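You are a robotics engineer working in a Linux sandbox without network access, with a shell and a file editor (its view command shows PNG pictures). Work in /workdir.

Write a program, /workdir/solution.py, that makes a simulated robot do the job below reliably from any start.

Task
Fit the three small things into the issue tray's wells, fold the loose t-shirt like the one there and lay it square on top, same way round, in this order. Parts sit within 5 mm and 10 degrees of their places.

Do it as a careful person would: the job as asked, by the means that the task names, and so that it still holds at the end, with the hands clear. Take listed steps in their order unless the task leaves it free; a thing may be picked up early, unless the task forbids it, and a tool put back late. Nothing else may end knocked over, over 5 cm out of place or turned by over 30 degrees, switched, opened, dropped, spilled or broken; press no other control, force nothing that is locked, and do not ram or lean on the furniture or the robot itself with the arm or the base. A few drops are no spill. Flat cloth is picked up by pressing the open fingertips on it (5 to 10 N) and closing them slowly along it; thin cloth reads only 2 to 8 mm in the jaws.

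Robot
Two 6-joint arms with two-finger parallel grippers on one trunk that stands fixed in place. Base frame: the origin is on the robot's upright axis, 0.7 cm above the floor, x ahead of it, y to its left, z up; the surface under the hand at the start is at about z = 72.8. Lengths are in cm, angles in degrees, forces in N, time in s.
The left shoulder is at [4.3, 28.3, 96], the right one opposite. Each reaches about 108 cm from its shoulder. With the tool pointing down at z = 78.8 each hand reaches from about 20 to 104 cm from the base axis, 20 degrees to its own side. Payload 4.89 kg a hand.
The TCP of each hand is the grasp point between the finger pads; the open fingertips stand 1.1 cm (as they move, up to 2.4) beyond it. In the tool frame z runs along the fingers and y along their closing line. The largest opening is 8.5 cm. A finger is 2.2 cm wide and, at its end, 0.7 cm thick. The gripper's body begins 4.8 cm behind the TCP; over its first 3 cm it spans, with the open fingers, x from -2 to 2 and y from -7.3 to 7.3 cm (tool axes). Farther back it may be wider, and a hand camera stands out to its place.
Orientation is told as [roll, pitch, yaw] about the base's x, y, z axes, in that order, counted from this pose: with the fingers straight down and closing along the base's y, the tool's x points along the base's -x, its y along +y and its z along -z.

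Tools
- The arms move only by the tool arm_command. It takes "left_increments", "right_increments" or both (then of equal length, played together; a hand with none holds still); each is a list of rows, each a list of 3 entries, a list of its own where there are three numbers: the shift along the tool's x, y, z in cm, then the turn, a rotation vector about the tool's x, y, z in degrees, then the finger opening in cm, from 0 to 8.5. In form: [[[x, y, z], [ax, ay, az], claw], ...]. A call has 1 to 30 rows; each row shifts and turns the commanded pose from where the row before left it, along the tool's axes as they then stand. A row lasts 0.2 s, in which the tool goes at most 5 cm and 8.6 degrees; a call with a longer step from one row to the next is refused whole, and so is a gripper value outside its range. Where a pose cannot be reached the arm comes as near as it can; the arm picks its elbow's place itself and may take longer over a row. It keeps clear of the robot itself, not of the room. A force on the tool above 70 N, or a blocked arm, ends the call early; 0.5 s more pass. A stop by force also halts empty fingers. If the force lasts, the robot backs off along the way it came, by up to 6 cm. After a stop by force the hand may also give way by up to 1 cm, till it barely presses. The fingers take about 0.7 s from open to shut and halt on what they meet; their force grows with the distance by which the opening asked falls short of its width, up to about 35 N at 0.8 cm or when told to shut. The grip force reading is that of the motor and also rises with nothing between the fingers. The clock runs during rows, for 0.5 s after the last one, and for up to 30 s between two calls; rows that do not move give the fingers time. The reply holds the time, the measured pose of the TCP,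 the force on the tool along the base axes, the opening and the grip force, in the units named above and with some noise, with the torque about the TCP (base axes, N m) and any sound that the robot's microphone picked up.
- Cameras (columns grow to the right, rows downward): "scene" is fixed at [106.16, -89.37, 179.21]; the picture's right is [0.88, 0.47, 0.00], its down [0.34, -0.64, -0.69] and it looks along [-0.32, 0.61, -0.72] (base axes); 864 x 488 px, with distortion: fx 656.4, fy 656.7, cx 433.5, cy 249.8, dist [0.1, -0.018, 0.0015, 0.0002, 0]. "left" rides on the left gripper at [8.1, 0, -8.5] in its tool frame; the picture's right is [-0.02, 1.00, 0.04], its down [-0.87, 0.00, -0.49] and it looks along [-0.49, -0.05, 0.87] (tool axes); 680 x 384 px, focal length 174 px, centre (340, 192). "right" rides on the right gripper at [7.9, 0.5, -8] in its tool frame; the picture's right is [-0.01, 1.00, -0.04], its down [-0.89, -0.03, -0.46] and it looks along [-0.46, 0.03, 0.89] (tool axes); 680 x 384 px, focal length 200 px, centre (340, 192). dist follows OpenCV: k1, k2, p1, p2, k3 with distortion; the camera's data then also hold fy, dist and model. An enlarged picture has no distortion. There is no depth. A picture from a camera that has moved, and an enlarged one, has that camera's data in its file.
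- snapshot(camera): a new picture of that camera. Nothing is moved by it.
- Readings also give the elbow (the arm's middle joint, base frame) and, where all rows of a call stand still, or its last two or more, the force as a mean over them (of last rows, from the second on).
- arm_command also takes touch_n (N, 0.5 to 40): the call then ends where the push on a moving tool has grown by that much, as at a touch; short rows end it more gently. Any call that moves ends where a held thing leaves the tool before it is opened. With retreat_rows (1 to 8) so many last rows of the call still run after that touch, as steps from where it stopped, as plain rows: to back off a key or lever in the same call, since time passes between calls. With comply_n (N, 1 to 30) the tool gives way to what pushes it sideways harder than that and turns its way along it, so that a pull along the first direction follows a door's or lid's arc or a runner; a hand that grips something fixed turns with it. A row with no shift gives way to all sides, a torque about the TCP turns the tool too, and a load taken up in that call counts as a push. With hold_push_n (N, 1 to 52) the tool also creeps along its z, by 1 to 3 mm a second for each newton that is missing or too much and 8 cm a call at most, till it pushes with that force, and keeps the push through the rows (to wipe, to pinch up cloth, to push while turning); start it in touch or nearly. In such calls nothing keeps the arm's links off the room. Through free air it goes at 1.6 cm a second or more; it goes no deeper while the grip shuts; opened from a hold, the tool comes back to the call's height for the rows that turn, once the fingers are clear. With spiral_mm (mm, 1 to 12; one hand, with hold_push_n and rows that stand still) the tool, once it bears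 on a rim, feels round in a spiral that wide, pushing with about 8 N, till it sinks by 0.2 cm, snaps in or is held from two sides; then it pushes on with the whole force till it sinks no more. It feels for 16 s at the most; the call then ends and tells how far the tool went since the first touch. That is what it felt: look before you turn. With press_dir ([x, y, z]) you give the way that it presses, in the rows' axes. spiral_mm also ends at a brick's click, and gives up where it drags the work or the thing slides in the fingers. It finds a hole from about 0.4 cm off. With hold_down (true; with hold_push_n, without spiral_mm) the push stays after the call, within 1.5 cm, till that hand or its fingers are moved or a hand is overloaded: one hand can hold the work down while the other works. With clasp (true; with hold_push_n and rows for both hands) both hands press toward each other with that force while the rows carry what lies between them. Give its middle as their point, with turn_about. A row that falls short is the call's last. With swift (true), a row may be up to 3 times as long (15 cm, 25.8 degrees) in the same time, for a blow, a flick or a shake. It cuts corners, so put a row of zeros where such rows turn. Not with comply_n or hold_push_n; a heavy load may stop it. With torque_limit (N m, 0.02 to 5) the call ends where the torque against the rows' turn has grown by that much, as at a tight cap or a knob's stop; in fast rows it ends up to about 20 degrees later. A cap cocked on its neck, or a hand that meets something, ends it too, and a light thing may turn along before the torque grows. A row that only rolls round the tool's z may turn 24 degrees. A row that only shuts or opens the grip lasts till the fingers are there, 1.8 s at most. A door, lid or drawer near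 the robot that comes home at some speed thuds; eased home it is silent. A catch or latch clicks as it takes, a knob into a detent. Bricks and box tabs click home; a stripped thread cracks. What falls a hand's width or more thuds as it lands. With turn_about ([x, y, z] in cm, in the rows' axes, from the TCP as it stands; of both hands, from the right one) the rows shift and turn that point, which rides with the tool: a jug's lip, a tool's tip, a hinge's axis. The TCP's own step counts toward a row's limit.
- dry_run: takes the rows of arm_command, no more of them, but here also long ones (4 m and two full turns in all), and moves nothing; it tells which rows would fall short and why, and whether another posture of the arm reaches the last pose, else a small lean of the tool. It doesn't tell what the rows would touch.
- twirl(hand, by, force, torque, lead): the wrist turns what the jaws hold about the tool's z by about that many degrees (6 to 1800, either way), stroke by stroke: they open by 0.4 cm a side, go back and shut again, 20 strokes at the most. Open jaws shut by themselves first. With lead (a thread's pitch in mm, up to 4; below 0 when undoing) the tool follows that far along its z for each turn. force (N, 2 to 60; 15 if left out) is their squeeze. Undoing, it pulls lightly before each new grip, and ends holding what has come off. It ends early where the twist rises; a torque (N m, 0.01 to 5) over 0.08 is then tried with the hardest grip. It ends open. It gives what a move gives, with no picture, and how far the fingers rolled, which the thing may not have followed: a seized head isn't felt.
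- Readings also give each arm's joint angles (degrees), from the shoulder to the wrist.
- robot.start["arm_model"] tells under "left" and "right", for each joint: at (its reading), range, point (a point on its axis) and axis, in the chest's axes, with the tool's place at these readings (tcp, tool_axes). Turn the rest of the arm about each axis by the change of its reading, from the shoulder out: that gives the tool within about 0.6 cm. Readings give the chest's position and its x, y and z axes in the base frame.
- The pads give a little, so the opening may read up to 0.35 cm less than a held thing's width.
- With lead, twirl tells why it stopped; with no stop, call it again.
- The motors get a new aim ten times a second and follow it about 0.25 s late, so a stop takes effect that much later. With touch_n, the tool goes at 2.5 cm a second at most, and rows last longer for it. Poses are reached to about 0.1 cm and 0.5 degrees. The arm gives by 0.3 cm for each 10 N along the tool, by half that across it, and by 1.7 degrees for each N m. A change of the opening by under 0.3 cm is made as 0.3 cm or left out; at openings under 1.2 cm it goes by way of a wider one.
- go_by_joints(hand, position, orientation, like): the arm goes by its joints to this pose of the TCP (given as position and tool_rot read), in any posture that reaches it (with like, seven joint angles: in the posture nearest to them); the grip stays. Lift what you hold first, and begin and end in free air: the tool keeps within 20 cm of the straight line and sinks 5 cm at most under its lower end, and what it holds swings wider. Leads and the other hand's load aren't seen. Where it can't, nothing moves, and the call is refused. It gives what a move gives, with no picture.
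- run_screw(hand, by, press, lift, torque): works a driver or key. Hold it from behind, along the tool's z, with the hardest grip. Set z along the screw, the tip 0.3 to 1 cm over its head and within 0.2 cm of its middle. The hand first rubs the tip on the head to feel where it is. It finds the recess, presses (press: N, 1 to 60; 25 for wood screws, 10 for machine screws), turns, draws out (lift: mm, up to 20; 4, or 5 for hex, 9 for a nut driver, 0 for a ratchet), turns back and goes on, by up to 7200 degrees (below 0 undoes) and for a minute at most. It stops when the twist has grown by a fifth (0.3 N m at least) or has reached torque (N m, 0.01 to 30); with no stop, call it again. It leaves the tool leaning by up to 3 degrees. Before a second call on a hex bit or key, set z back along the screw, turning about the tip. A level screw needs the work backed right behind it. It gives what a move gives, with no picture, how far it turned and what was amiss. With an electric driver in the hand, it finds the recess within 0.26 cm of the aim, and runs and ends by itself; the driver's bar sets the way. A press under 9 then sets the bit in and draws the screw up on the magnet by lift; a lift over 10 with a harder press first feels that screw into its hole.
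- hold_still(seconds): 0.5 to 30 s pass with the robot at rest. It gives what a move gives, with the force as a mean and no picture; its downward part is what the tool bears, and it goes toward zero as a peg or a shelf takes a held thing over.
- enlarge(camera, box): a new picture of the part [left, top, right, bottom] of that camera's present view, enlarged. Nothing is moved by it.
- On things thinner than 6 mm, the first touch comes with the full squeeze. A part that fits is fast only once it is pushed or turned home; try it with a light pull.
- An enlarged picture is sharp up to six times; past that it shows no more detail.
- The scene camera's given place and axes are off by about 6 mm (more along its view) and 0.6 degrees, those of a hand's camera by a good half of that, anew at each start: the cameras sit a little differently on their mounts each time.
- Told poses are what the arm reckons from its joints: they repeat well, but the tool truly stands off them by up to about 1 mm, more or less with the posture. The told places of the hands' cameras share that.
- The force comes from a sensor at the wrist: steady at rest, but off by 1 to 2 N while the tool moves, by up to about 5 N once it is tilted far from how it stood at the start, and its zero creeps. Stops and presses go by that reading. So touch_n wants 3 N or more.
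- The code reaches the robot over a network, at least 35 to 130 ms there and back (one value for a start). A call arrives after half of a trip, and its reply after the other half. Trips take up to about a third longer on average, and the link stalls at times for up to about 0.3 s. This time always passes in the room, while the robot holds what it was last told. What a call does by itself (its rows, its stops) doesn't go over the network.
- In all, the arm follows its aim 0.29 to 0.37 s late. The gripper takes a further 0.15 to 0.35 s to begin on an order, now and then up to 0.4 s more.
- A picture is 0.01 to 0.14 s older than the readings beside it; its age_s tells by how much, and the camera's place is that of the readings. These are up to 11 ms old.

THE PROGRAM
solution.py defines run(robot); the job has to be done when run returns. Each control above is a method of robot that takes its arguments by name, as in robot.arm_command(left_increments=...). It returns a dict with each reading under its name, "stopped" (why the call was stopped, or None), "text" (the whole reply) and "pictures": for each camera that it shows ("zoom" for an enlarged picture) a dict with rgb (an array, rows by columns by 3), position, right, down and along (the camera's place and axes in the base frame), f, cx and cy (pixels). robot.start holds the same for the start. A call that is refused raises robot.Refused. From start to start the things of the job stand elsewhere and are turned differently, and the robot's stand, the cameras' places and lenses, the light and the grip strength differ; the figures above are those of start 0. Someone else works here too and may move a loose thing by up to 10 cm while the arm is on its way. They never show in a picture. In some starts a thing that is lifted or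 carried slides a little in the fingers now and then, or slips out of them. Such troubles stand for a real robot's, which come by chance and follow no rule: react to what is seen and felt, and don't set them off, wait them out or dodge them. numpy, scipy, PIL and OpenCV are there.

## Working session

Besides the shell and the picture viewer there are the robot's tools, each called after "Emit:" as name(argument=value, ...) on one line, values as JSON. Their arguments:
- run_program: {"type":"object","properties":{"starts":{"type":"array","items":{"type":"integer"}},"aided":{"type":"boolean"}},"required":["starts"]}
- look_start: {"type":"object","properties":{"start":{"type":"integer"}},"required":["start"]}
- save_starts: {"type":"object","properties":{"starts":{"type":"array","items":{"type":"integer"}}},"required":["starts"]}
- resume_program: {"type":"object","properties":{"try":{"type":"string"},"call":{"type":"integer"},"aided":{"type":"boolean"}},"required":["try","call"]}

Start 0 reads:
clock: 0.0
left_position: [66.73, 21.14, 97.03]
left_tool_rot: [0.0, -0.2, -0.1]
left_wrist_force: [0.0, 0.0, 0.0]
left_wrist_torque: [0.0, 0.0, 0.0]
left_grip_width: 8.51
left_grasp_force: 0.0
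left_joint angles: [6.9, 22.3, 0.0, 88.8, 111.3, 90.0, 6.8]
left_elbow: [21.98, 39.41, 135.28]
right_position: [54.83, -23.34, 97.17]
right_tool_rot: [0.0, 0.0, 0.0]
right_wrist_force: [0.0, 0.0, 0.0]
right_wrist_torque: [0.0, 0.0, 0.0]
right_grip_width: 8.51
right_grasp_force: 0.0
right_joint angles: [6.0, 6.9, 0.0, 108.6, 115.5, 90.0, 6.0]
right_elbow: [11.0, -40.81, 138.21]
chest position: [-0.01, 0.0, 96.02]
chest axes: [[1.0, 0.0, 0.0], [0.0, 1.0, 0.0], [0.0, 0.0, 1.0]]
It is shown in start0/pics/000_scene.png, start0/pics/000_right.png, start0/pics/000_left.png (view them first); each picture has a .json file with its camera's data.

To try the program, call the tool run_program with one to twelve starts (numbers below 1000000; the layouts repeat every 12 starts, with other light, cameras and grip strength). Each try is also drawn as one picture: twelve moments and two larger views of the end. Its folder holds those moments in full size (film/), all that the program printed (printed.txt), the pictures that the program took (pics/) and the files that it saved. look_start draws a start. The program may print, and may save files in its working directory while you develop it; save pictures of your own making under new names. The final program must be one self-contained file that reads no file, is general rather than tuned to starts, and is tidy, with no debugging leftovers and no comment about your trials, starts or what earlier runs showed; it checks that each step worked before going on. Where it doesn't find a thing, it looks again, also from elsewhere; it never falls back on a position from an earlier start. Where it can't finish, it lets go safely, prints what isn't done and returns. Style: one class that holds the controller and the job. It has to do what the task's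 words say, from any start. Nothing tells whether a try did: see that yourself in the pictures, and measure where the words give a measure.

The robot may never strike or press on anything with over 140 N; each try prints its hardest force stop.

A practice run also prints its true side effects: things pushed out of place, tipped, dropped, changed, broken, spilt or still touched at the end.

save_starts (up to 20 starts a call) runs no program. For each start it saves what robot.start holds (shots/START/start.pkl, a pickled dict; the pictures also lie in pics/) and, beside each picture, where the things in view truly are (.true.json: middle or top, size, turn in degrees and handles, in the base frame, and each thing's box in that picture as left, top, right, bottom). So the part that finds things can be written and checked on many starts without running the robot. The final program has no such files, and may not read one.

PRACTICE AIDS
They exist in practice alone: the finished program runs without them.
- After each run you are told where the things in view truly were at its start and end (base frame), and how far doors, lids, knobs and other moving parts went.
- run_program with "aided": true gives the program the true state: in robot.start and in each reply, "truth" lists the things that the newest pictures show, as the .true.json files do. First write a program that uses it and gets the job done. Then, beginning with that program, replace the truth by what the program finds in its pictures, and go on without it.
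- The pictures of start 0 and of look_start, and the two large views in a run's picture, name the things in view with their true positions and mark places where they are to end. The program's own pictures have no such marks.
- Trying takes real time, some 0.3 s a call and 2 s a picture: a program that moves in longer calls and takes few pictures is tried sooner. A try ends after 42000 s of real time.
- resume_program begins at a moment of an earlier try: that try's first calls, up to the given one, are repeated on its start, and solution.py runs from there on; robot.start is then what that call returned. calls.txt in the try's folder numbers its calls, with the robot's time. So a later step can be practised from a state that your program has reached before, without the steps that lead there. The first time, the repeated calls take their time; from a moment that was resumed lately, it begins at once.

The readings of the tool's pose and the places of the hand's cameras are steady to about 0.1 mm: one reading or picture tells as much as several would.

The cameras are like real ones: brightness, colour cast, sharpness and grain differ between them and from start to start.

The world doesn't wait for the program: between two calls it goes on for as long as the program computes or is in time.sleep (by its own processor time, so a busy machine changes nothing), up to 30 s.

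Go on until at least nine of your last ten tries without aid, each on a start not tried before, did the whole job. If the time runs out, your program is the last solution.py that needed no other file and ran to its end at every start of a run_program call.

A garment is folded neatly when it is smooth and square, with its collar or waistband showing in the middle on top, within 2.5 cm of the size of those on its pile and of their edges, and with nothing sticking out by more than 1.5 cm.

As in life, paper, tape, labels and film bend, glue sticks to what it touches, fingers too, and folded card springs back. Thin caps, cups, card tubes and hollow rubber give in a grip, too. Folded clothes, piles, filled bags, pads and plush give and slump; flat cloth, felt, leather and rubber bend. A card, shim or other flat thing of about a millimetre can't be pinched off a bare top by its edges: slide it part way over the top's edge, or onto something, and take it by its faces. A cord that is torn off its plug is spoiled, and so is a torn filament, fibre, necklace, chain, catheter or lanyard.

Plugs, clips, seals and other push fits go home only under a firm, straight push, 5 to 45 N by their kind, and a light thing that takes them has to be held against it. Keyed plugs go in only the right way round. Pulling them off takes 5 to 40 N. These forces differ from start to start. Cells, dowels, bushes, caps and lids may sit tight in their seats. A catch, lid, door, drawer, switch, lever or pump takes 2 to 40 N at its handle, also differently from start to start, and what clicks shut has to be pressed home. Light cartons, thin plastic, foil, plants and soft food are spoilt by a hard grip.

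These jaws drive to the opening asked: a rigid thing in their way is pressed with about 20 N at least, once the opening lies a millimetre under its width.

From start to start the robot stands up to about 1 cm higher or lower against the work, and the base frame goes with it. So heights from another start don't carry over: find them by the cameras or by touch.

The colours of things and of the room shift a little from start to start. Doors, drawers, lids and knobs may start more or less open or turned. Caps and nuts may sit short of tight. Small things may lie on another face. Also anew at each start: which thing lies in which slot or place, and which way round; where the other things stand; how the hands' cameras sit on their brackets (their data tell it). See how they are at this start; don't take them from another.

```bash
cd /workdir && ls -laR . | head -50 && cat start0/pics/*.json && nproc && free -g && python3 -c "import numpy, scipy, cv2, PIL; print(numpy.__version__, scipy.__version__, cv2.__version__, PIL.__version__)"; python3 --version; pip list 2>/dev/null
```

```text
.:
total 16
drwxr-xr-x  4 agent agent 4096 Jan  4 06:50 .
drwxr-xr-x 22 root  root  4096 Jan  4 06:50 ..
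drwxr-xr-x  2 agent agent 4096 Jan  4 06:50 pics
drwxr-xr-x  3 agent agent 4096 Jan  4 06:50 start0

./pics:
total 8
drwxr-xr-x 2 agent agent 4096 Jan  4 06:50 .
drwxr-xr-x 4 agent agent 4096 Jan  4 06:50 ..

./start0:
total 12
drwxr-xr-x 3 agent agent 4096 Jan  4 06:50 .
drwxr-xr-x 4 agent agent 4096 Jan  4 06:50 ..
drwxr-xr-x 2 agent agent 4096 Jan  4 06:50 pics

./start0/pics:
total 1664
drwxr-xr-x 2 agent agent   4096 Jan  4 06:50 .
drwxr-xr-x 3 agent agent   4096 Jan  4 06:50 ..
-rw-r--r-- 1 agent agent    198 Jan  1  1970 000_left.json
-rw-r--r-- 1 agent agent 436213 Jan  1  1970 000_left.png
-rw-r--r-- 1 agent agent    193 Jan  1  1970 000_right.json
-rw-r--r-- 1 agent agent 466161 Jan  1  1970 000_right.png
-rw-r--r-- 1 agent agent    269 Jan  1  1970 000_scene.json
-rw-r--r-- 1 agent agent 776844 Jan  1  1970 000_scene.png
{"position": [58.57, 21.14, 105.36], "right": [0.0254, 0.9989, -0.0388], "down": [0.8718, -0.0031, 0.4898], "along": [0.4892, -0.0462, -0.8709], "f": 173.5, "cx": 340.0, "cy": 192.0, "age_s": 0.097}{"position": [47.0, -22.82, 105.1], "right": [0.0133, 0.9992, 0.0393], "down": [0.8853, -0.0301, 0.464], "along": [0.4647, 0.0286, -0.885], "f": 199.9, "cx": 340.0, "cy": 192.0, "age_s": 0.095}{"position": [106.16, -89.37, 179.21], "right": [0.8838, 0.4678, 0.0], "down": [0.3382, -0.639, -0.6909], "along": [-0.3232, 0.6106, -0.723], "f": 656.4, "cx": 433.5, "cy": 249.8, "fy": 656.7, "dist": [0.1, -0.018, 0.0015, 0.0002, 0], "model": "radial", "age_s": 0.067}2
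               total        used        free      shared  buff/cache   available
Mem:               3           0           3           0           0           3
Swap:              0           0           0
2.3.5 1.16.1 4.12.0 12.3.0
Python 3.13.15
```

View /workdir/start0/pics/000_scene.png

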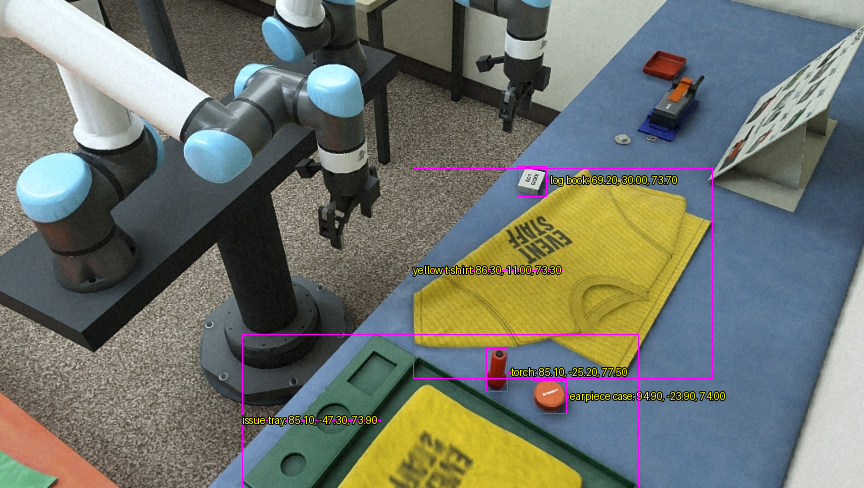

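View /workdir/start0/pics/000_right.png

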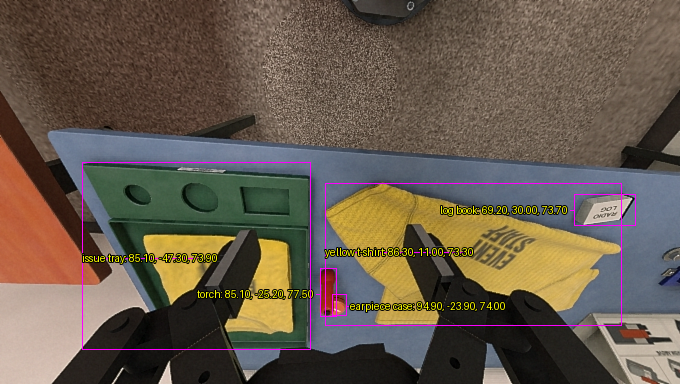

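View /workdir/start0/pics/000_left.png

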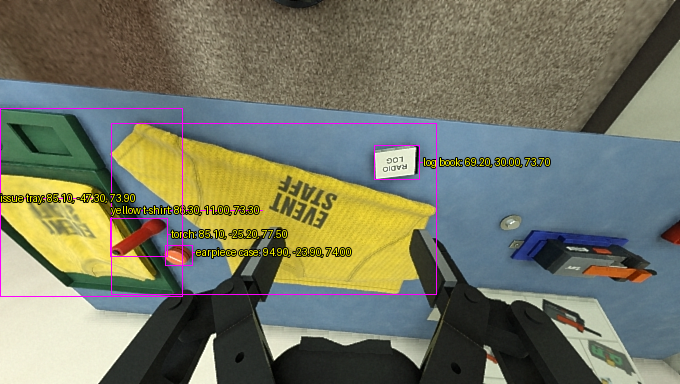

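Emit:
save_starts(starts=[0,1,2,3,4,5,6,7,8,9,10,11,12,13,14,15,16,17,18,19])

```text
shots/0: start.pkl, pics/000_scene.true.json, pics/000_right.true.json, pics/000_left.true.json
shots/1: start.pkl, pics/000_scene.true.json, pics/000_right.true.json, pics/000_left.true.json
shots/2: start.pkl, pics/000_scene.true.json, pics/000_right.true.json, pics/000_left.true.json
shots/3: start.pkl, pics/000_scene.true.json, pics/000_right.true.json, pics/000_left.true.json
shots/4: start.pkl, pics/000_scene.true.json, pics/000_right.true.json, pics/000_left.true.json
shots/5: start.pkl, pics/000_scene.true.json, pics/000_right.true.json, pics/000_left.true.json
shots/6: start.pkl, pics/000_scene.true.json, pics/000_right.true.json, pics/000_left.true.json
shots/7: start.pkl, pics/000_scene.true.json, pics/000_right.true.json, pics/000_left.true.json
shots/8: start.pkl, pics/000_scene.true.json, pics/000_right.true.json, pics/000_left.true.json
shots/9: start.pkl, pics/000_scene.true.json, pics/000_right.true.json, pics/000_left.true.json
shots/10: start.pkl, pics/000_scene.true.json, pics/000_right.true.json, pics/000_left.true.json
shots/11: start.pkl, pics/000_scene.true.json, pics/000_right.true.json, pics/000_left.true.json
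shots/12: start.pkl, pics/000_scene.true.json, pics/000_right.true.json, pics/000_left.true.json
shots/13: start.pkl, pics/000_scene.true.json, pics/000_right.true.json, pics/000_left.true.json
shots/14: start.pkl, pics/000_scene.true.json, pics/000_right.true.json, pics/000_left.true.json
shots/15: start.pkl, pics/000_scene.true.json, pics/000_right.true.json, pics/000_left.true.json
shots/16: start.pkl, pics/000_scene.true.json, pics/000_right.true.json, pics/000_left.true.json
shots/17: start.pkl, pics/000_scene.true.json, pics/000_right.true.json, pics/000_left.true.json
shots/18: start.pkl, pics/000_scene.true.json, pics/000_right.true.json, pics/000_left.true.json
shots/19: start.pkl, pics/000_scene.true.json, pics/000_right.true.json, pics/000_left.true.json
```

```bash
cd /workdir && ls -R shots/0 && cat shots/0/pics/000_scene.true.json && echo && python3 -c "
import pickle
d=pickle.load(open('shots/0/start.pkl','rb'))
for k,v in d.items():
    if k=='pictures':
        for c,p in v.items():
            print(c,{a:(b.shape if hasattr(b,'shape') else b) for a,b in p.items()})
    else: print(k,':',v)
"
python3 -c "
from PIL import Image
for g in range(3):
    W=Image.new('RGB',(864*2,488*2))
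    for i in range(4):
        W.paste(Image.open(f'shots/{g*4+i}/pics/000_scene.png'),((i%2)*864,(i//2)*488))
    W.save(f'pics/sheet{g}.png')
"
```

```text
shots/0:
pics
start.pkl

shots/0/pics:
000_left.json
000_left.png
000_left.true.json
000_right.json
000_right.png
000_right.true.json
000_scene.json
000_scene.png
000_scene.true.json
{"time_s": 0.0, "things": [{"name": "log book", "centre": [69.2, 30.0, 73.7], "size": [7.5, 5.0, 1.8], "yaw": -82.0, "tilt": 0, "foot_top_z": [72.8, 74.6], "box": [517, 166, 546, 196]}, {"name": "earpiece case", "centre": [94.9, -23.9, 74.0], "size": [5.4, 5.4, 2.4], "yaw": -130.0, "tilt": 0, "foot_top_z": [72.8, 75.2], "box": [533, 380, 566, 413]}, {"name": "torch", "centre": [85.1, -25.2, 77.5], "size": [3.6, 3.6, 9.3], "yaw": -109.0, "tilt": 0, "foot_top_z": [72.8, 82.1], "box": [486, 348, 507, 391]}, {"name": "yellow t-shirt", "centre": [86.3, 11.0, 73.3], "corners": [[67.7, -24.9, 73.2], [105.1, -12.9, 73.0], [110.0, 36.6, 73.0], [79.0, 39.4, 74.2]], "top_z": 74.9, "own_corners": [[110.0, 36.6, 73.0], [105.1, -12.9, 73.0], [70.3, -24.4, 73.1], [103.9, 39.1, 73.1]], "lies_open": 0.61, "neck": [98.7, 1.0, 73.4], "box": [413, 168, 712, 378]}, {"name": "issue tray", "centre": [85.1, -47.3, 73.9], "size": [35.0, 53.0, 2.2], "yaw": -96.0, "tilt": 0, "foot_top_z": [72.8, 75.0], "box": [242, 334, 638, 505]}]}
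stopped : None
text : clock: 0.0
left_position: [66.73, 21.14, 97.03]
left_tool_rot: [0.0, -0.2, -0.1]
left_wrist_force: [0.0, 0.0, 0.0]
left_wrist_torque: [0.0, 0.0, 0.0]
left_grip_width: 8.51
left_grasp_force: 0.0
left_joint angles: [6.9, 22.3, 0.0, 88.8, 111.3, 90.0, 6.8]
left_elbow: [21.98, 39.41, 135.28]
right_position: [54.83, -23.34, 97.17]
right_tool_rot: [0.0, 0.0, 0.0]
right_wrist_force: [0.0, 0.0, 0.0]
right_wrist_torque: [0.0, 0.0, 0.0]
right_grip_width: 8.51
right_grasp_force: 0.0
right_joint angles: [6.0, 6.9, 0.0, 108.6, 115.5, 90.0, 6.0]
right_elbow: [11.0, -40.81, 138.21]
chest position: [-0.01, 0.0, 96.02]
chest axes: [[1.0, 0.0, 0.0], [0.0, 1.0, 0.0], [0.0, 0.0, 1.0]]
clock : 0.0
left_position : [66.73, 21.14, 97.03]
left_tool_rot : [0.0, -0.2, -0.1]
left_wrist_force : [0.0, 0.0, 0.0]
left_wrist_torque : [0.0, 0.0, 0.0]
left_grip_width : 8.51
left_grasp_force : 0.0
left_joint angles : [6.9, 22.3, 0.0, 88.8, 111.3, 90.0, 6.8]
left_elbow : [21.98, 39.41, 135.28]
right_position : [54.83, -23.34, 97.17]
right_tool_rot : [0.0, 0.0, 0.0]
right_wrist_force : [0.0, 0.0, 0.0]
right_wrist_torque : [0.0, 0.0, 0.0]
right_grip_width : 8.51
right_grasp_force : 0.0
right_joint angles : [6.0, 6.9, 0.0, 108.6, 115.5, 90.0, 6.0]
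right_elbow : [11.0, -40.81, 138.21]
chest position : [-0.01, 0.0, 96.02]
chest axes : [[1.0, 0.0, 0.0], [0.0, 1.0, 0.0], [0.0, 0.0, 1.0]]
scene {'position': (3,), 'right': (3,), 'down': (3,), 'along': (3,), 'f': 656.4, 'cx': 433.5, 'cy': 249.8, 'fy': 656.7, 'dist': (5,), 'model': 'radial', 'age_s': 0.067, 'rgb': (488, 864, 3)}
right {'position': (3,), 'right': (3,), 'down': (3,), 'along': (3,), 'f': 199.9, 'cx': 340.0, 'cy': 192.0, 'age_s': 0.095, 'rgb': (384, 680, 3)}
left {'position': (3,), 'right': (3,), 'down': (3,), 'along': (3,), 'f': 173.5, 'cx': 340.0, 'cy': 192.0, 'age_s': 0.097, 'rgb': (384, 680, 3)}
arm_model : {'left': {'at': [6.92, 22.35, 0.0, 88.75, 111.26, 90.0, 6.85], 'range': [[-170.0, 170.0], [-95.0, 112.0], [0.0, 0.0], [2.0, 164.0], [-66.0, 273.0], [-170.0, 170.0], [-175.0, 175.0]], 'point': [[6.0, 42.0, 0.0], [4.34, 28.3, 0.0], [4.34, 28.3, 0.0], [21.96, 39.36, 39.31], [58.26, 34.95, 25.2], [56.73, 22.34, 25.2], [66.69, 21.13, 15.23]], 'axis': [[0.0, 0.0, -1.0], [0.1205, 0.9927, 0.0], [0.0, 0.0, 0.0], [0.1205, 0.9927, 0.0], [-0.1205, -0.9927, 0.0], [0.9927, -0.1205, 0.0028], [-0.0028, 0.0004, 1.0]], 'slides': [False, False, False, False, False, False, False], 'tcp': [66.73, 21.13, 1.02], 'tool_axes': [[-1.0, 0.0013, -0.0028], [0.0013, 1.0, -0.0004], [0.0028, -0.0004, -1.0]]}, 'right': {'at': [6.05, 6.89, 0.0, 108.55, 115.49, 89.96, 6.04], 'range': [[-170.0, 170.0], [-95.0, 112.0], [0.0, 0.0], [2.0, 164.0], [-66.0, 273.0], [-170.0, 170.0], [-175.0, 175.0]], 'point': [[6.0, -42.0, 0.0], [4.55, -28.28, 0.0], [4.55, -28.28, 0.0], [11.0, -40.77, 42.19], [46.2, -37.04, 25.35], [44.86, -24.41, 25.35], [54.81, -23.35, 15.36]], 'axis': [[0.0, 0.0, 1.0], [-0.1053, 0.9944, 0.0], [0.0, 0.0, 0.0], [-0.1053, 0.9944, 0.0], [0.1053, -0.9944, 0.0], [-0.9944, -0.1053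, -0.0008], [0.0008, 0.0007, -1.0]], 'slides': [False, False, False, False, False, False, False], 'tcp': [54.82, -23.34, 1.16], 'tool_axes': [[-1.0, -0.0001, -0.0008], [-0.0001, 1.0, 0.0007], [0.0008, 0.0007, -1.0]]}}
```

View /workdir/pics/sheet0.png

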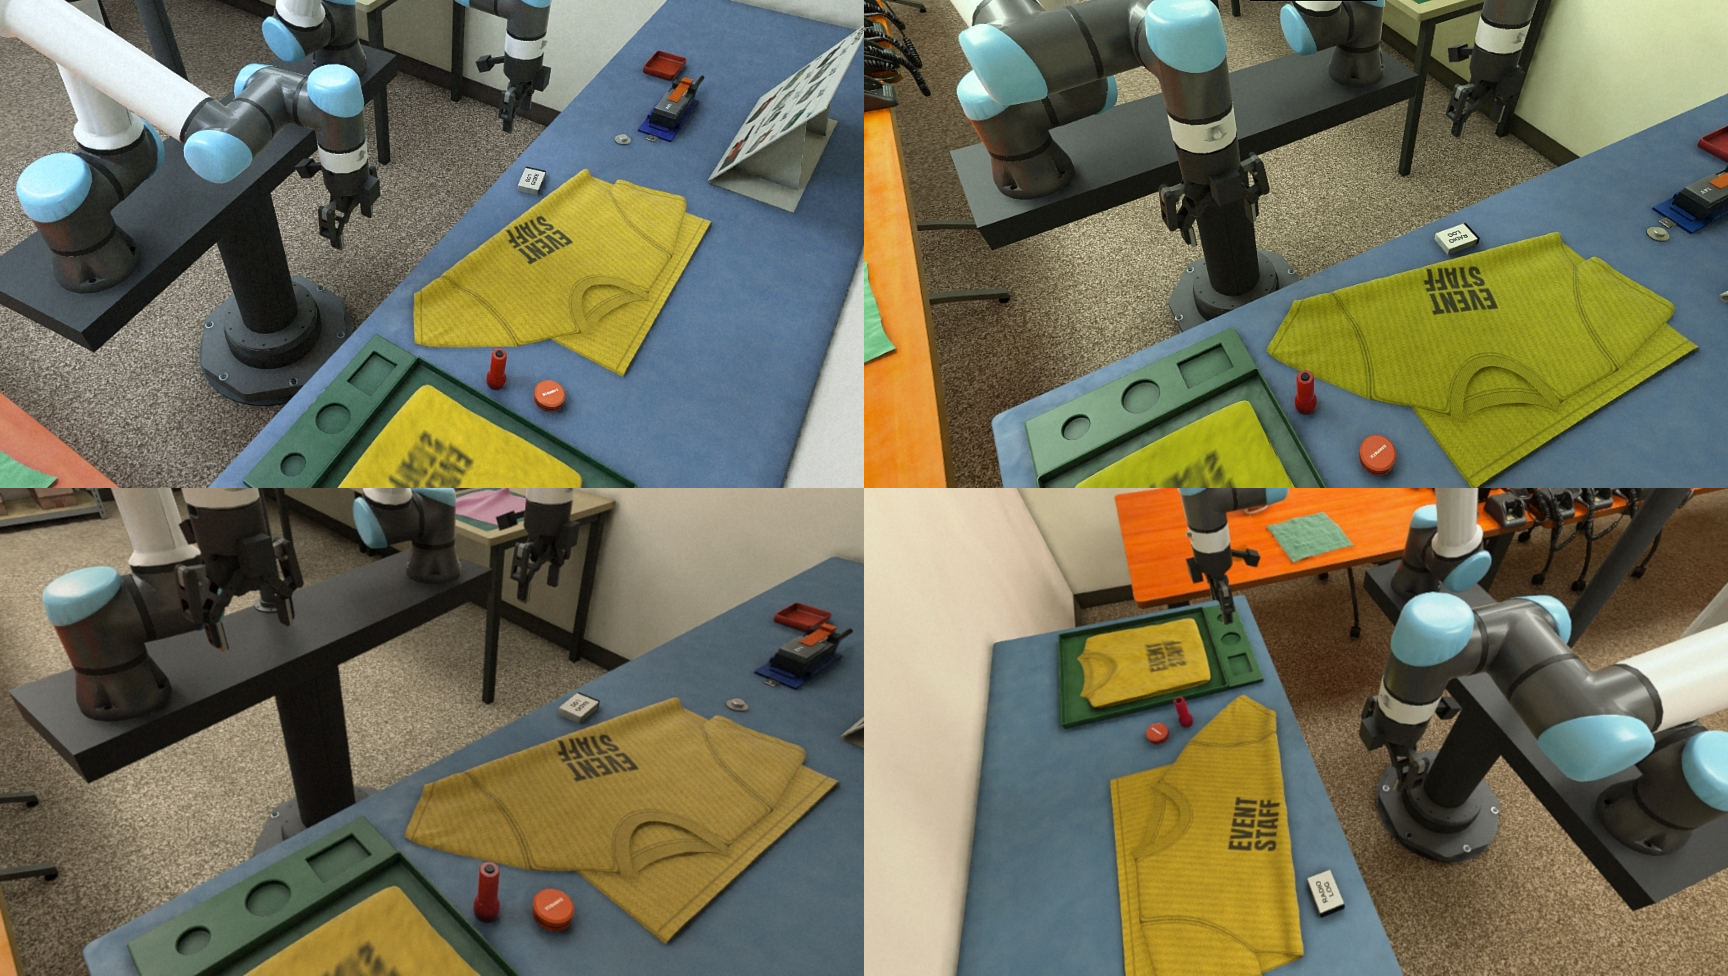

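View /workdir/pics/sheet1.png

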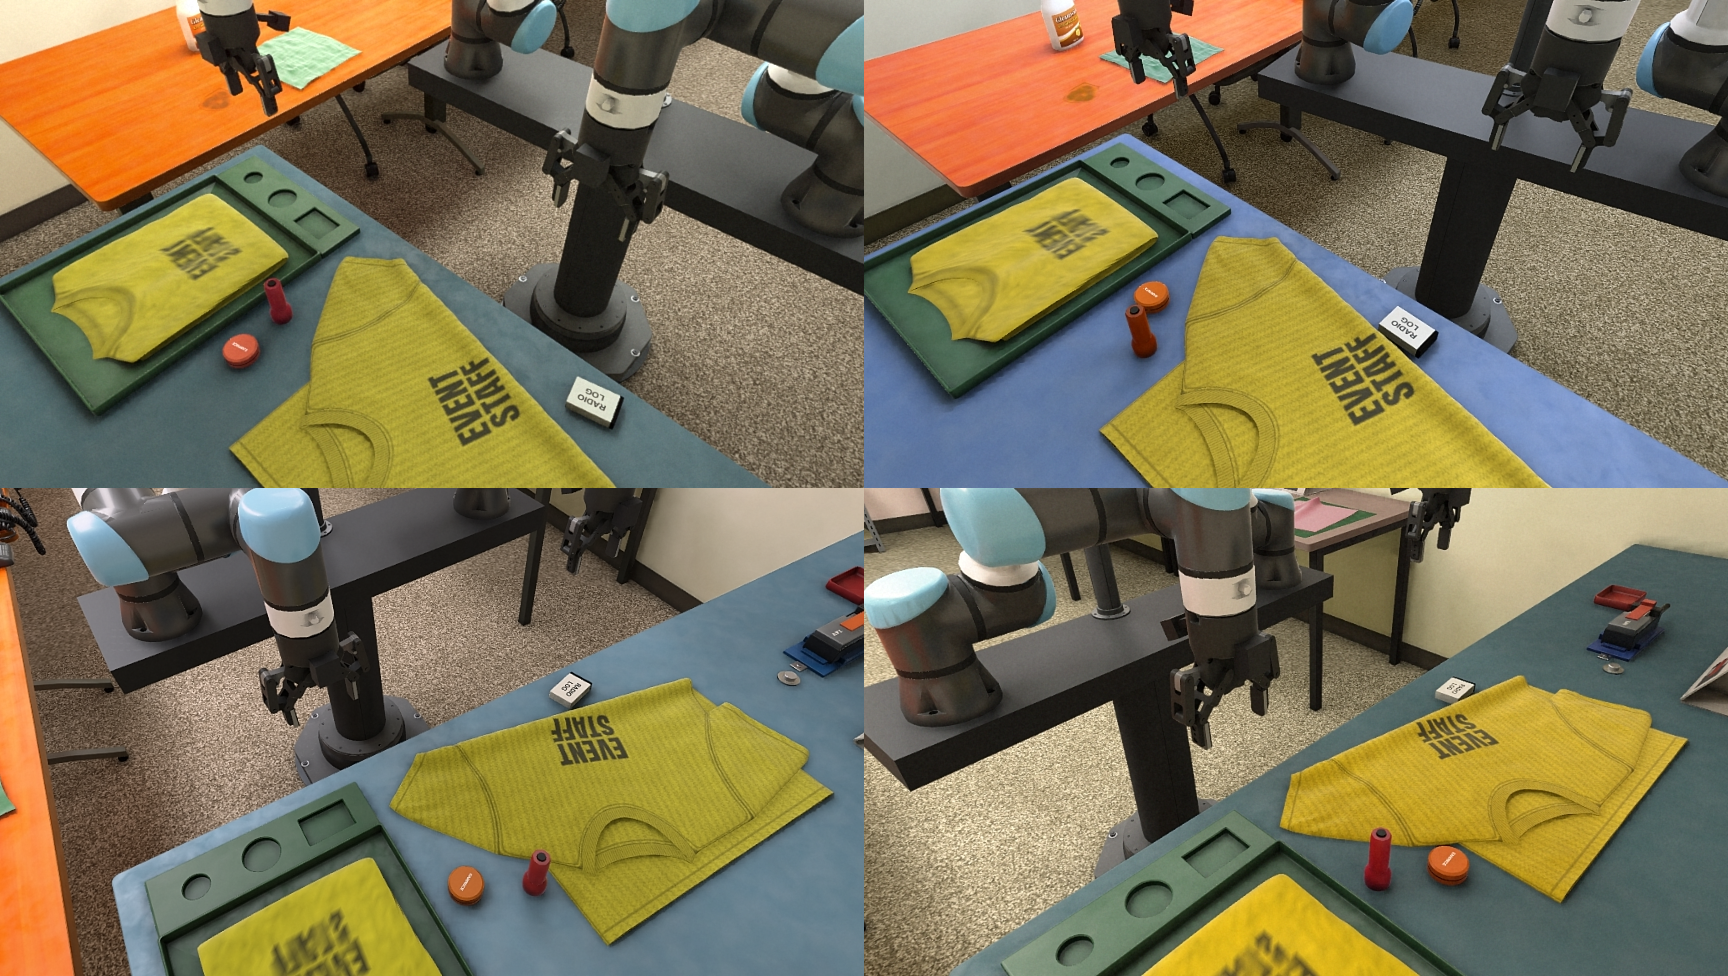

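View /workdir/pics/sheet2.png

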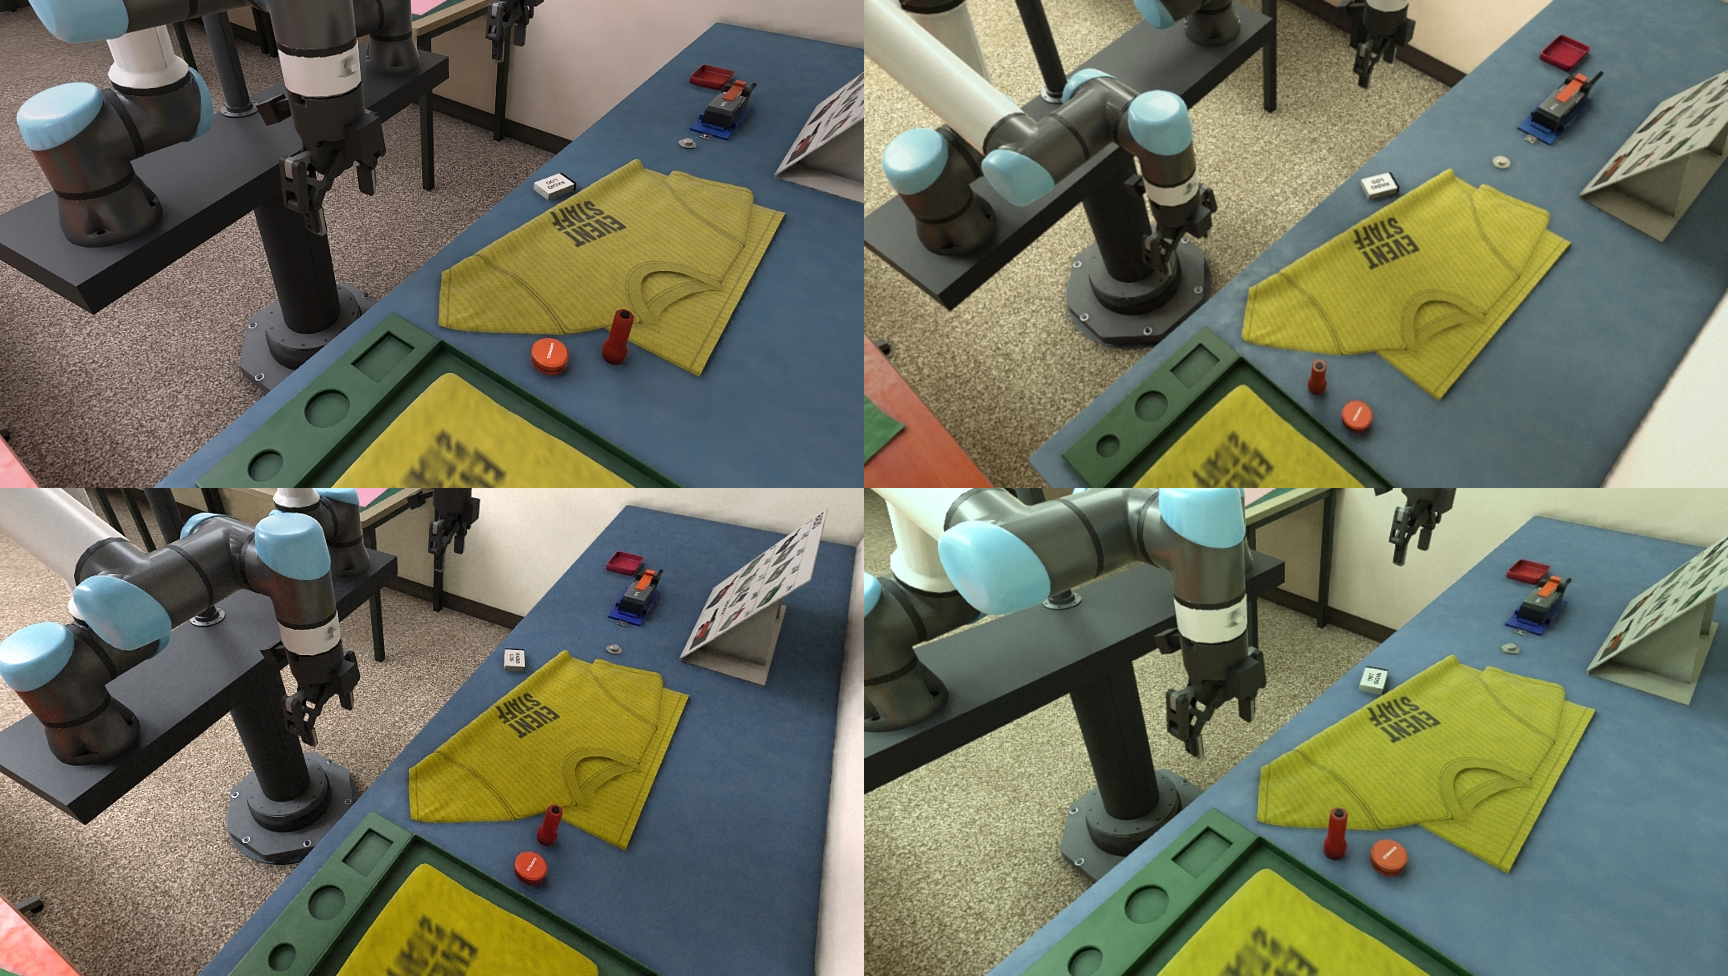

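```bash
cd /workdir && python3 -c "
import json,pickle
for s in range(20):
    T={}
    for c in ['scene','left','right']:
        for t in json.load(open(f'shots/{s}/pics/000_{c}.true.json'))['things']: T[t['name']]=t
    d=pickle.load(open(f'shots/{s}/start.pkl','rb'))
    print(s,'L',d['left_position'],'R',d['right_position'],'cam',d['pictures']['scene']['position'],[d['pictures'][c]['f'] for c in ['scene','left','right']], d['pictures']['left'].get('dist'))
    for n,t in T.items():
        t=dict(t);t.pop('box');t.pop('name')
        if 'shirt' in n: print('   ',n,t['corners'],t['own_corners'],t['neck'],t['top_z'],t['lies_open'])
        else: print('   ',n,t['centre'],t['size'],t['yaw'],t['tilt'])
"
```

```text
0 L [66.73, 21.14, 97.03] R [54.83, -23.34, 97.17] cam [106.16 -89.37 179.21] [656.4, 173.5, 199.9] None
    log book [69.2, 30.0, 73.7] [7.5, 5.0, 1.8] -82.0 0
    earpiece case [94.9, -23.9, 74.0] [5.4, 5.4, 2.4] -130.0 0
    torch [85.1, -25.2, 77.5] [3.6, 3.6, 9.3] -109.0 0
    yellow t-shirt [[67.7, -24.9, 73.2], [105.1, -12.9, 73.0], [110.0, 36.6, 73.0], [79.0, 39.4, 74.2]] [[110.0, 36.6, 73.0], [105.1, -12.9, 73.0], [70.3, -24.4, 73.1], [103.9, 39.1, 73.1]] [98.7, 1.0, 73.4] 74.9 0.61
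    issue tray [85.1, -47.3, 73.9] [35.0, 53.0, 2.2] -96.0 0
1 L [60.36, 29.41, 99.03] R [63.42, -23.34, 103.22] cam [116.41 -42.15 156.02] [545.6, 183.2, 167.1] None
    log book [65.4, 26.2, 75.1] [7.5, 5.0, 1.8] -97.0 0
    earpiece case [93.4, -15.5, 75.4] [5.4, 5.4, 2.4] -85.0 0
    torch [80.3, -20.1, 78.8] [3.6, 3.6, 9.3] -106.0 0
    yellow t-shirt [[67.9, -20.6, 74.6], [104.5, -6.4, 74.4], [106.5, 43.3, 74.4], [75.4, 44.3, 75.5]] [[106.5, 43.3, 74.4], [104.5, -6.4, 74.4], [70.4, -19.9, 74.5], [100.2, 45.5, 74.5]] [97.3, 7.1, 74.8] 76.3 0.61
    issue tray [86.6, -41.9, 75.3] [35.0, 53.0, 2.2] -92.0 0Traceback (most recent call last):
  File "<string>", line 11, in <module>
    if 'shirt' in n: print('   ',n,t['corners'],t['own_corners'],t['neck'],t['top_z'],t['lies_open'])
                                                ~^^^^^^^^^^^^^^^
KeyError: 'own_corners'
```

```bash
cd /workdir && python3 -c "
import json,pickle
for s in range(20):
    T={}
    for c in ['scene','left','right']:
        for t in json.load(open(f'shots/{s}/pics/000_{c}.true.json'))['things']: T[t['name']]=t
    d=pickle.load(open(f'shots/{s}/start.pkl','rb'))
    print(s,'L',d['left_position'],'R',d['right_position'],'cam',d['pictures']['scene']['position'],[d['pictures'][c]['f'] for c in ['scene','left','right']], d['pictures']['left'].get('dist'))
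    for n,t in T.items():
        t=dict(t);t.pop('box');t.pop('name')
        if 'own_corners' in t: print('   ',n,t['corners'],t['neck'],t['top_z'],t['lies_open'])
        elif 'shirt' in n: print('   ',n,t)
        else: print('   ',n,t['centre'],t['size'],t['yaw'],t['tilt'])
"
```

```text
0 L [66.73, 21.14, 97.03] R [54.83, -23.34, 97.17] cam [106.16 -89.37 179.21] [656.4, 173.5, 199.9] None
    log book [69.2, 30.0, 73.7] [7.5, 5.0, 1.8] -82.0 0
    earpiece case [94.9, -23.9, 74.0] [5.4, 5.4, 2.4] -130.0 0
    torch [85.1, -25.2, 77.5] [3.6, 3.6, 9.3] -109.0 0
    yellow t-shirt [[67.7, -24.9, 73.2], [105.1, -12.9, 73.0], [110.0, 36.6, 73.0], [79.0, 39.4, 74.2]] [98.7, 1.0, 73.4] 74.9 0.61
    issue tray [85.1, -47.3, 73.9] [35.0, 53.0, 2.2] -96.0 0
1 L [60.36, 29.41, 99.03] R [63.42, -23.34, 103.22] cam [116.41 -42.15 156.02] [545.6, 183.2, 167.1] None
    log book [65.4, 26.2, 75.1] [7.5, 5.0, 1.8] -97.0 0
    earpiece case [93.4, -15.5, 75.4] [5.4, 5.4, 2.4] -85.0 0
    torch [80.3, -20.1, 78.8] [3.6, 3.6, 9.3] -106.0 0
    yellow t-shirt [[67.9, -20.6, 74.6], [104.5, -6.4, 74.4], [106.5, 43.3, 74.4], [75.4, 44.3, 75.5]] [97.3, 7.1, 74.8] 76.3 0.61
    issue tray [86.6, -41.9, 75.3] [35.0, 53.0, 2.2] -92.0 0
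    folded yellow t-shirt {'centre': [91.2, -42.1, 75.5], 'corners': [[72.4, -54.8, 75.6], [106.4, -54.4, 76.0], [105.1, -28.5, 76.4], [73.5, -29.9, 75.7]], 'top_z': 76.5}
2 L [58.04, 13.71, 99.47] R [49.72, -37.64, 108.01] cam [110.25 -70.74 141.06] [570.6, 174.1, 177.9] None
    log book [66.8, 20.0, 74.4] [7.5, 5.0, 1.8] -89.0 0
    earpiece case [89.8, -24.7, 74.7] [5.4, 5.4, 2.4] -105.0 0
    torch [82.9, -30.4, 78.1] [3.6, 3.6, 9.3] -94.0 0
    yellow t-shirt [[65.0, -28.3, 73.8], [103.0, -18.4, 73.7], [110.6, 30.8, 73.7], [79.8, 35.3, 74.8]] [97.4, -4.2, 74.1] 75.6 0.61
    issue tray [81.1, -51.7, 74.6] [35.0, 53.0, 2.2] -99.0 0
3 L [57.1, 21.99, 103.81] R [69.58, -29.67, 100.38] cam [ 83.39  49.36 162.18] [418.9, 162.9, 180.4] None
    log book [70.0, 30.8, 74.4] [7.5, 5.0, 1.8] -92.0 0
    earpiece case [93.0, -20.7, 74.7] [5.4, 5.4, 2.4] -58.0 0
    torch [85.4, -22.4, 78.1] [3.6, 3.6, 9.3] -106.0 0
    yellow t-shirt [[69.0, -25.4, 73.8], [106.1, -12.4, 73.7], [109.6, 37.3, 73.7], [78.5, 39.2, 74.8]] [99.3, 1.3, 74.1] 75.6 0.61
    issue tray [87.0, -47.3, 74.6] [35.0, 53.0, 2.2] -94.0 0
    folded yellow t-shirt {'centre': [91.6, -47.6, 74.8], 'corners': [[72.4, -59.7, 74.9], [106.4, -60.4, 75.3], [106.0, -34.5, 75.7], [74.3, -34.9, 75.0]], 'top_z': 75.8}
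4 L [61.72, 19.93, 105.06] R [70.92, -38.12, 102.17] cam [114.01  40.08 155.06] [568.5, 178.2, 165.2] NoneTraceback (most recent call last):
  File "<string>", line 10, in <module>
    t=dict(t);t.pop('box');t.pop('name')
              ~~~~~^^^^^^^
KeyError: 'box'
```

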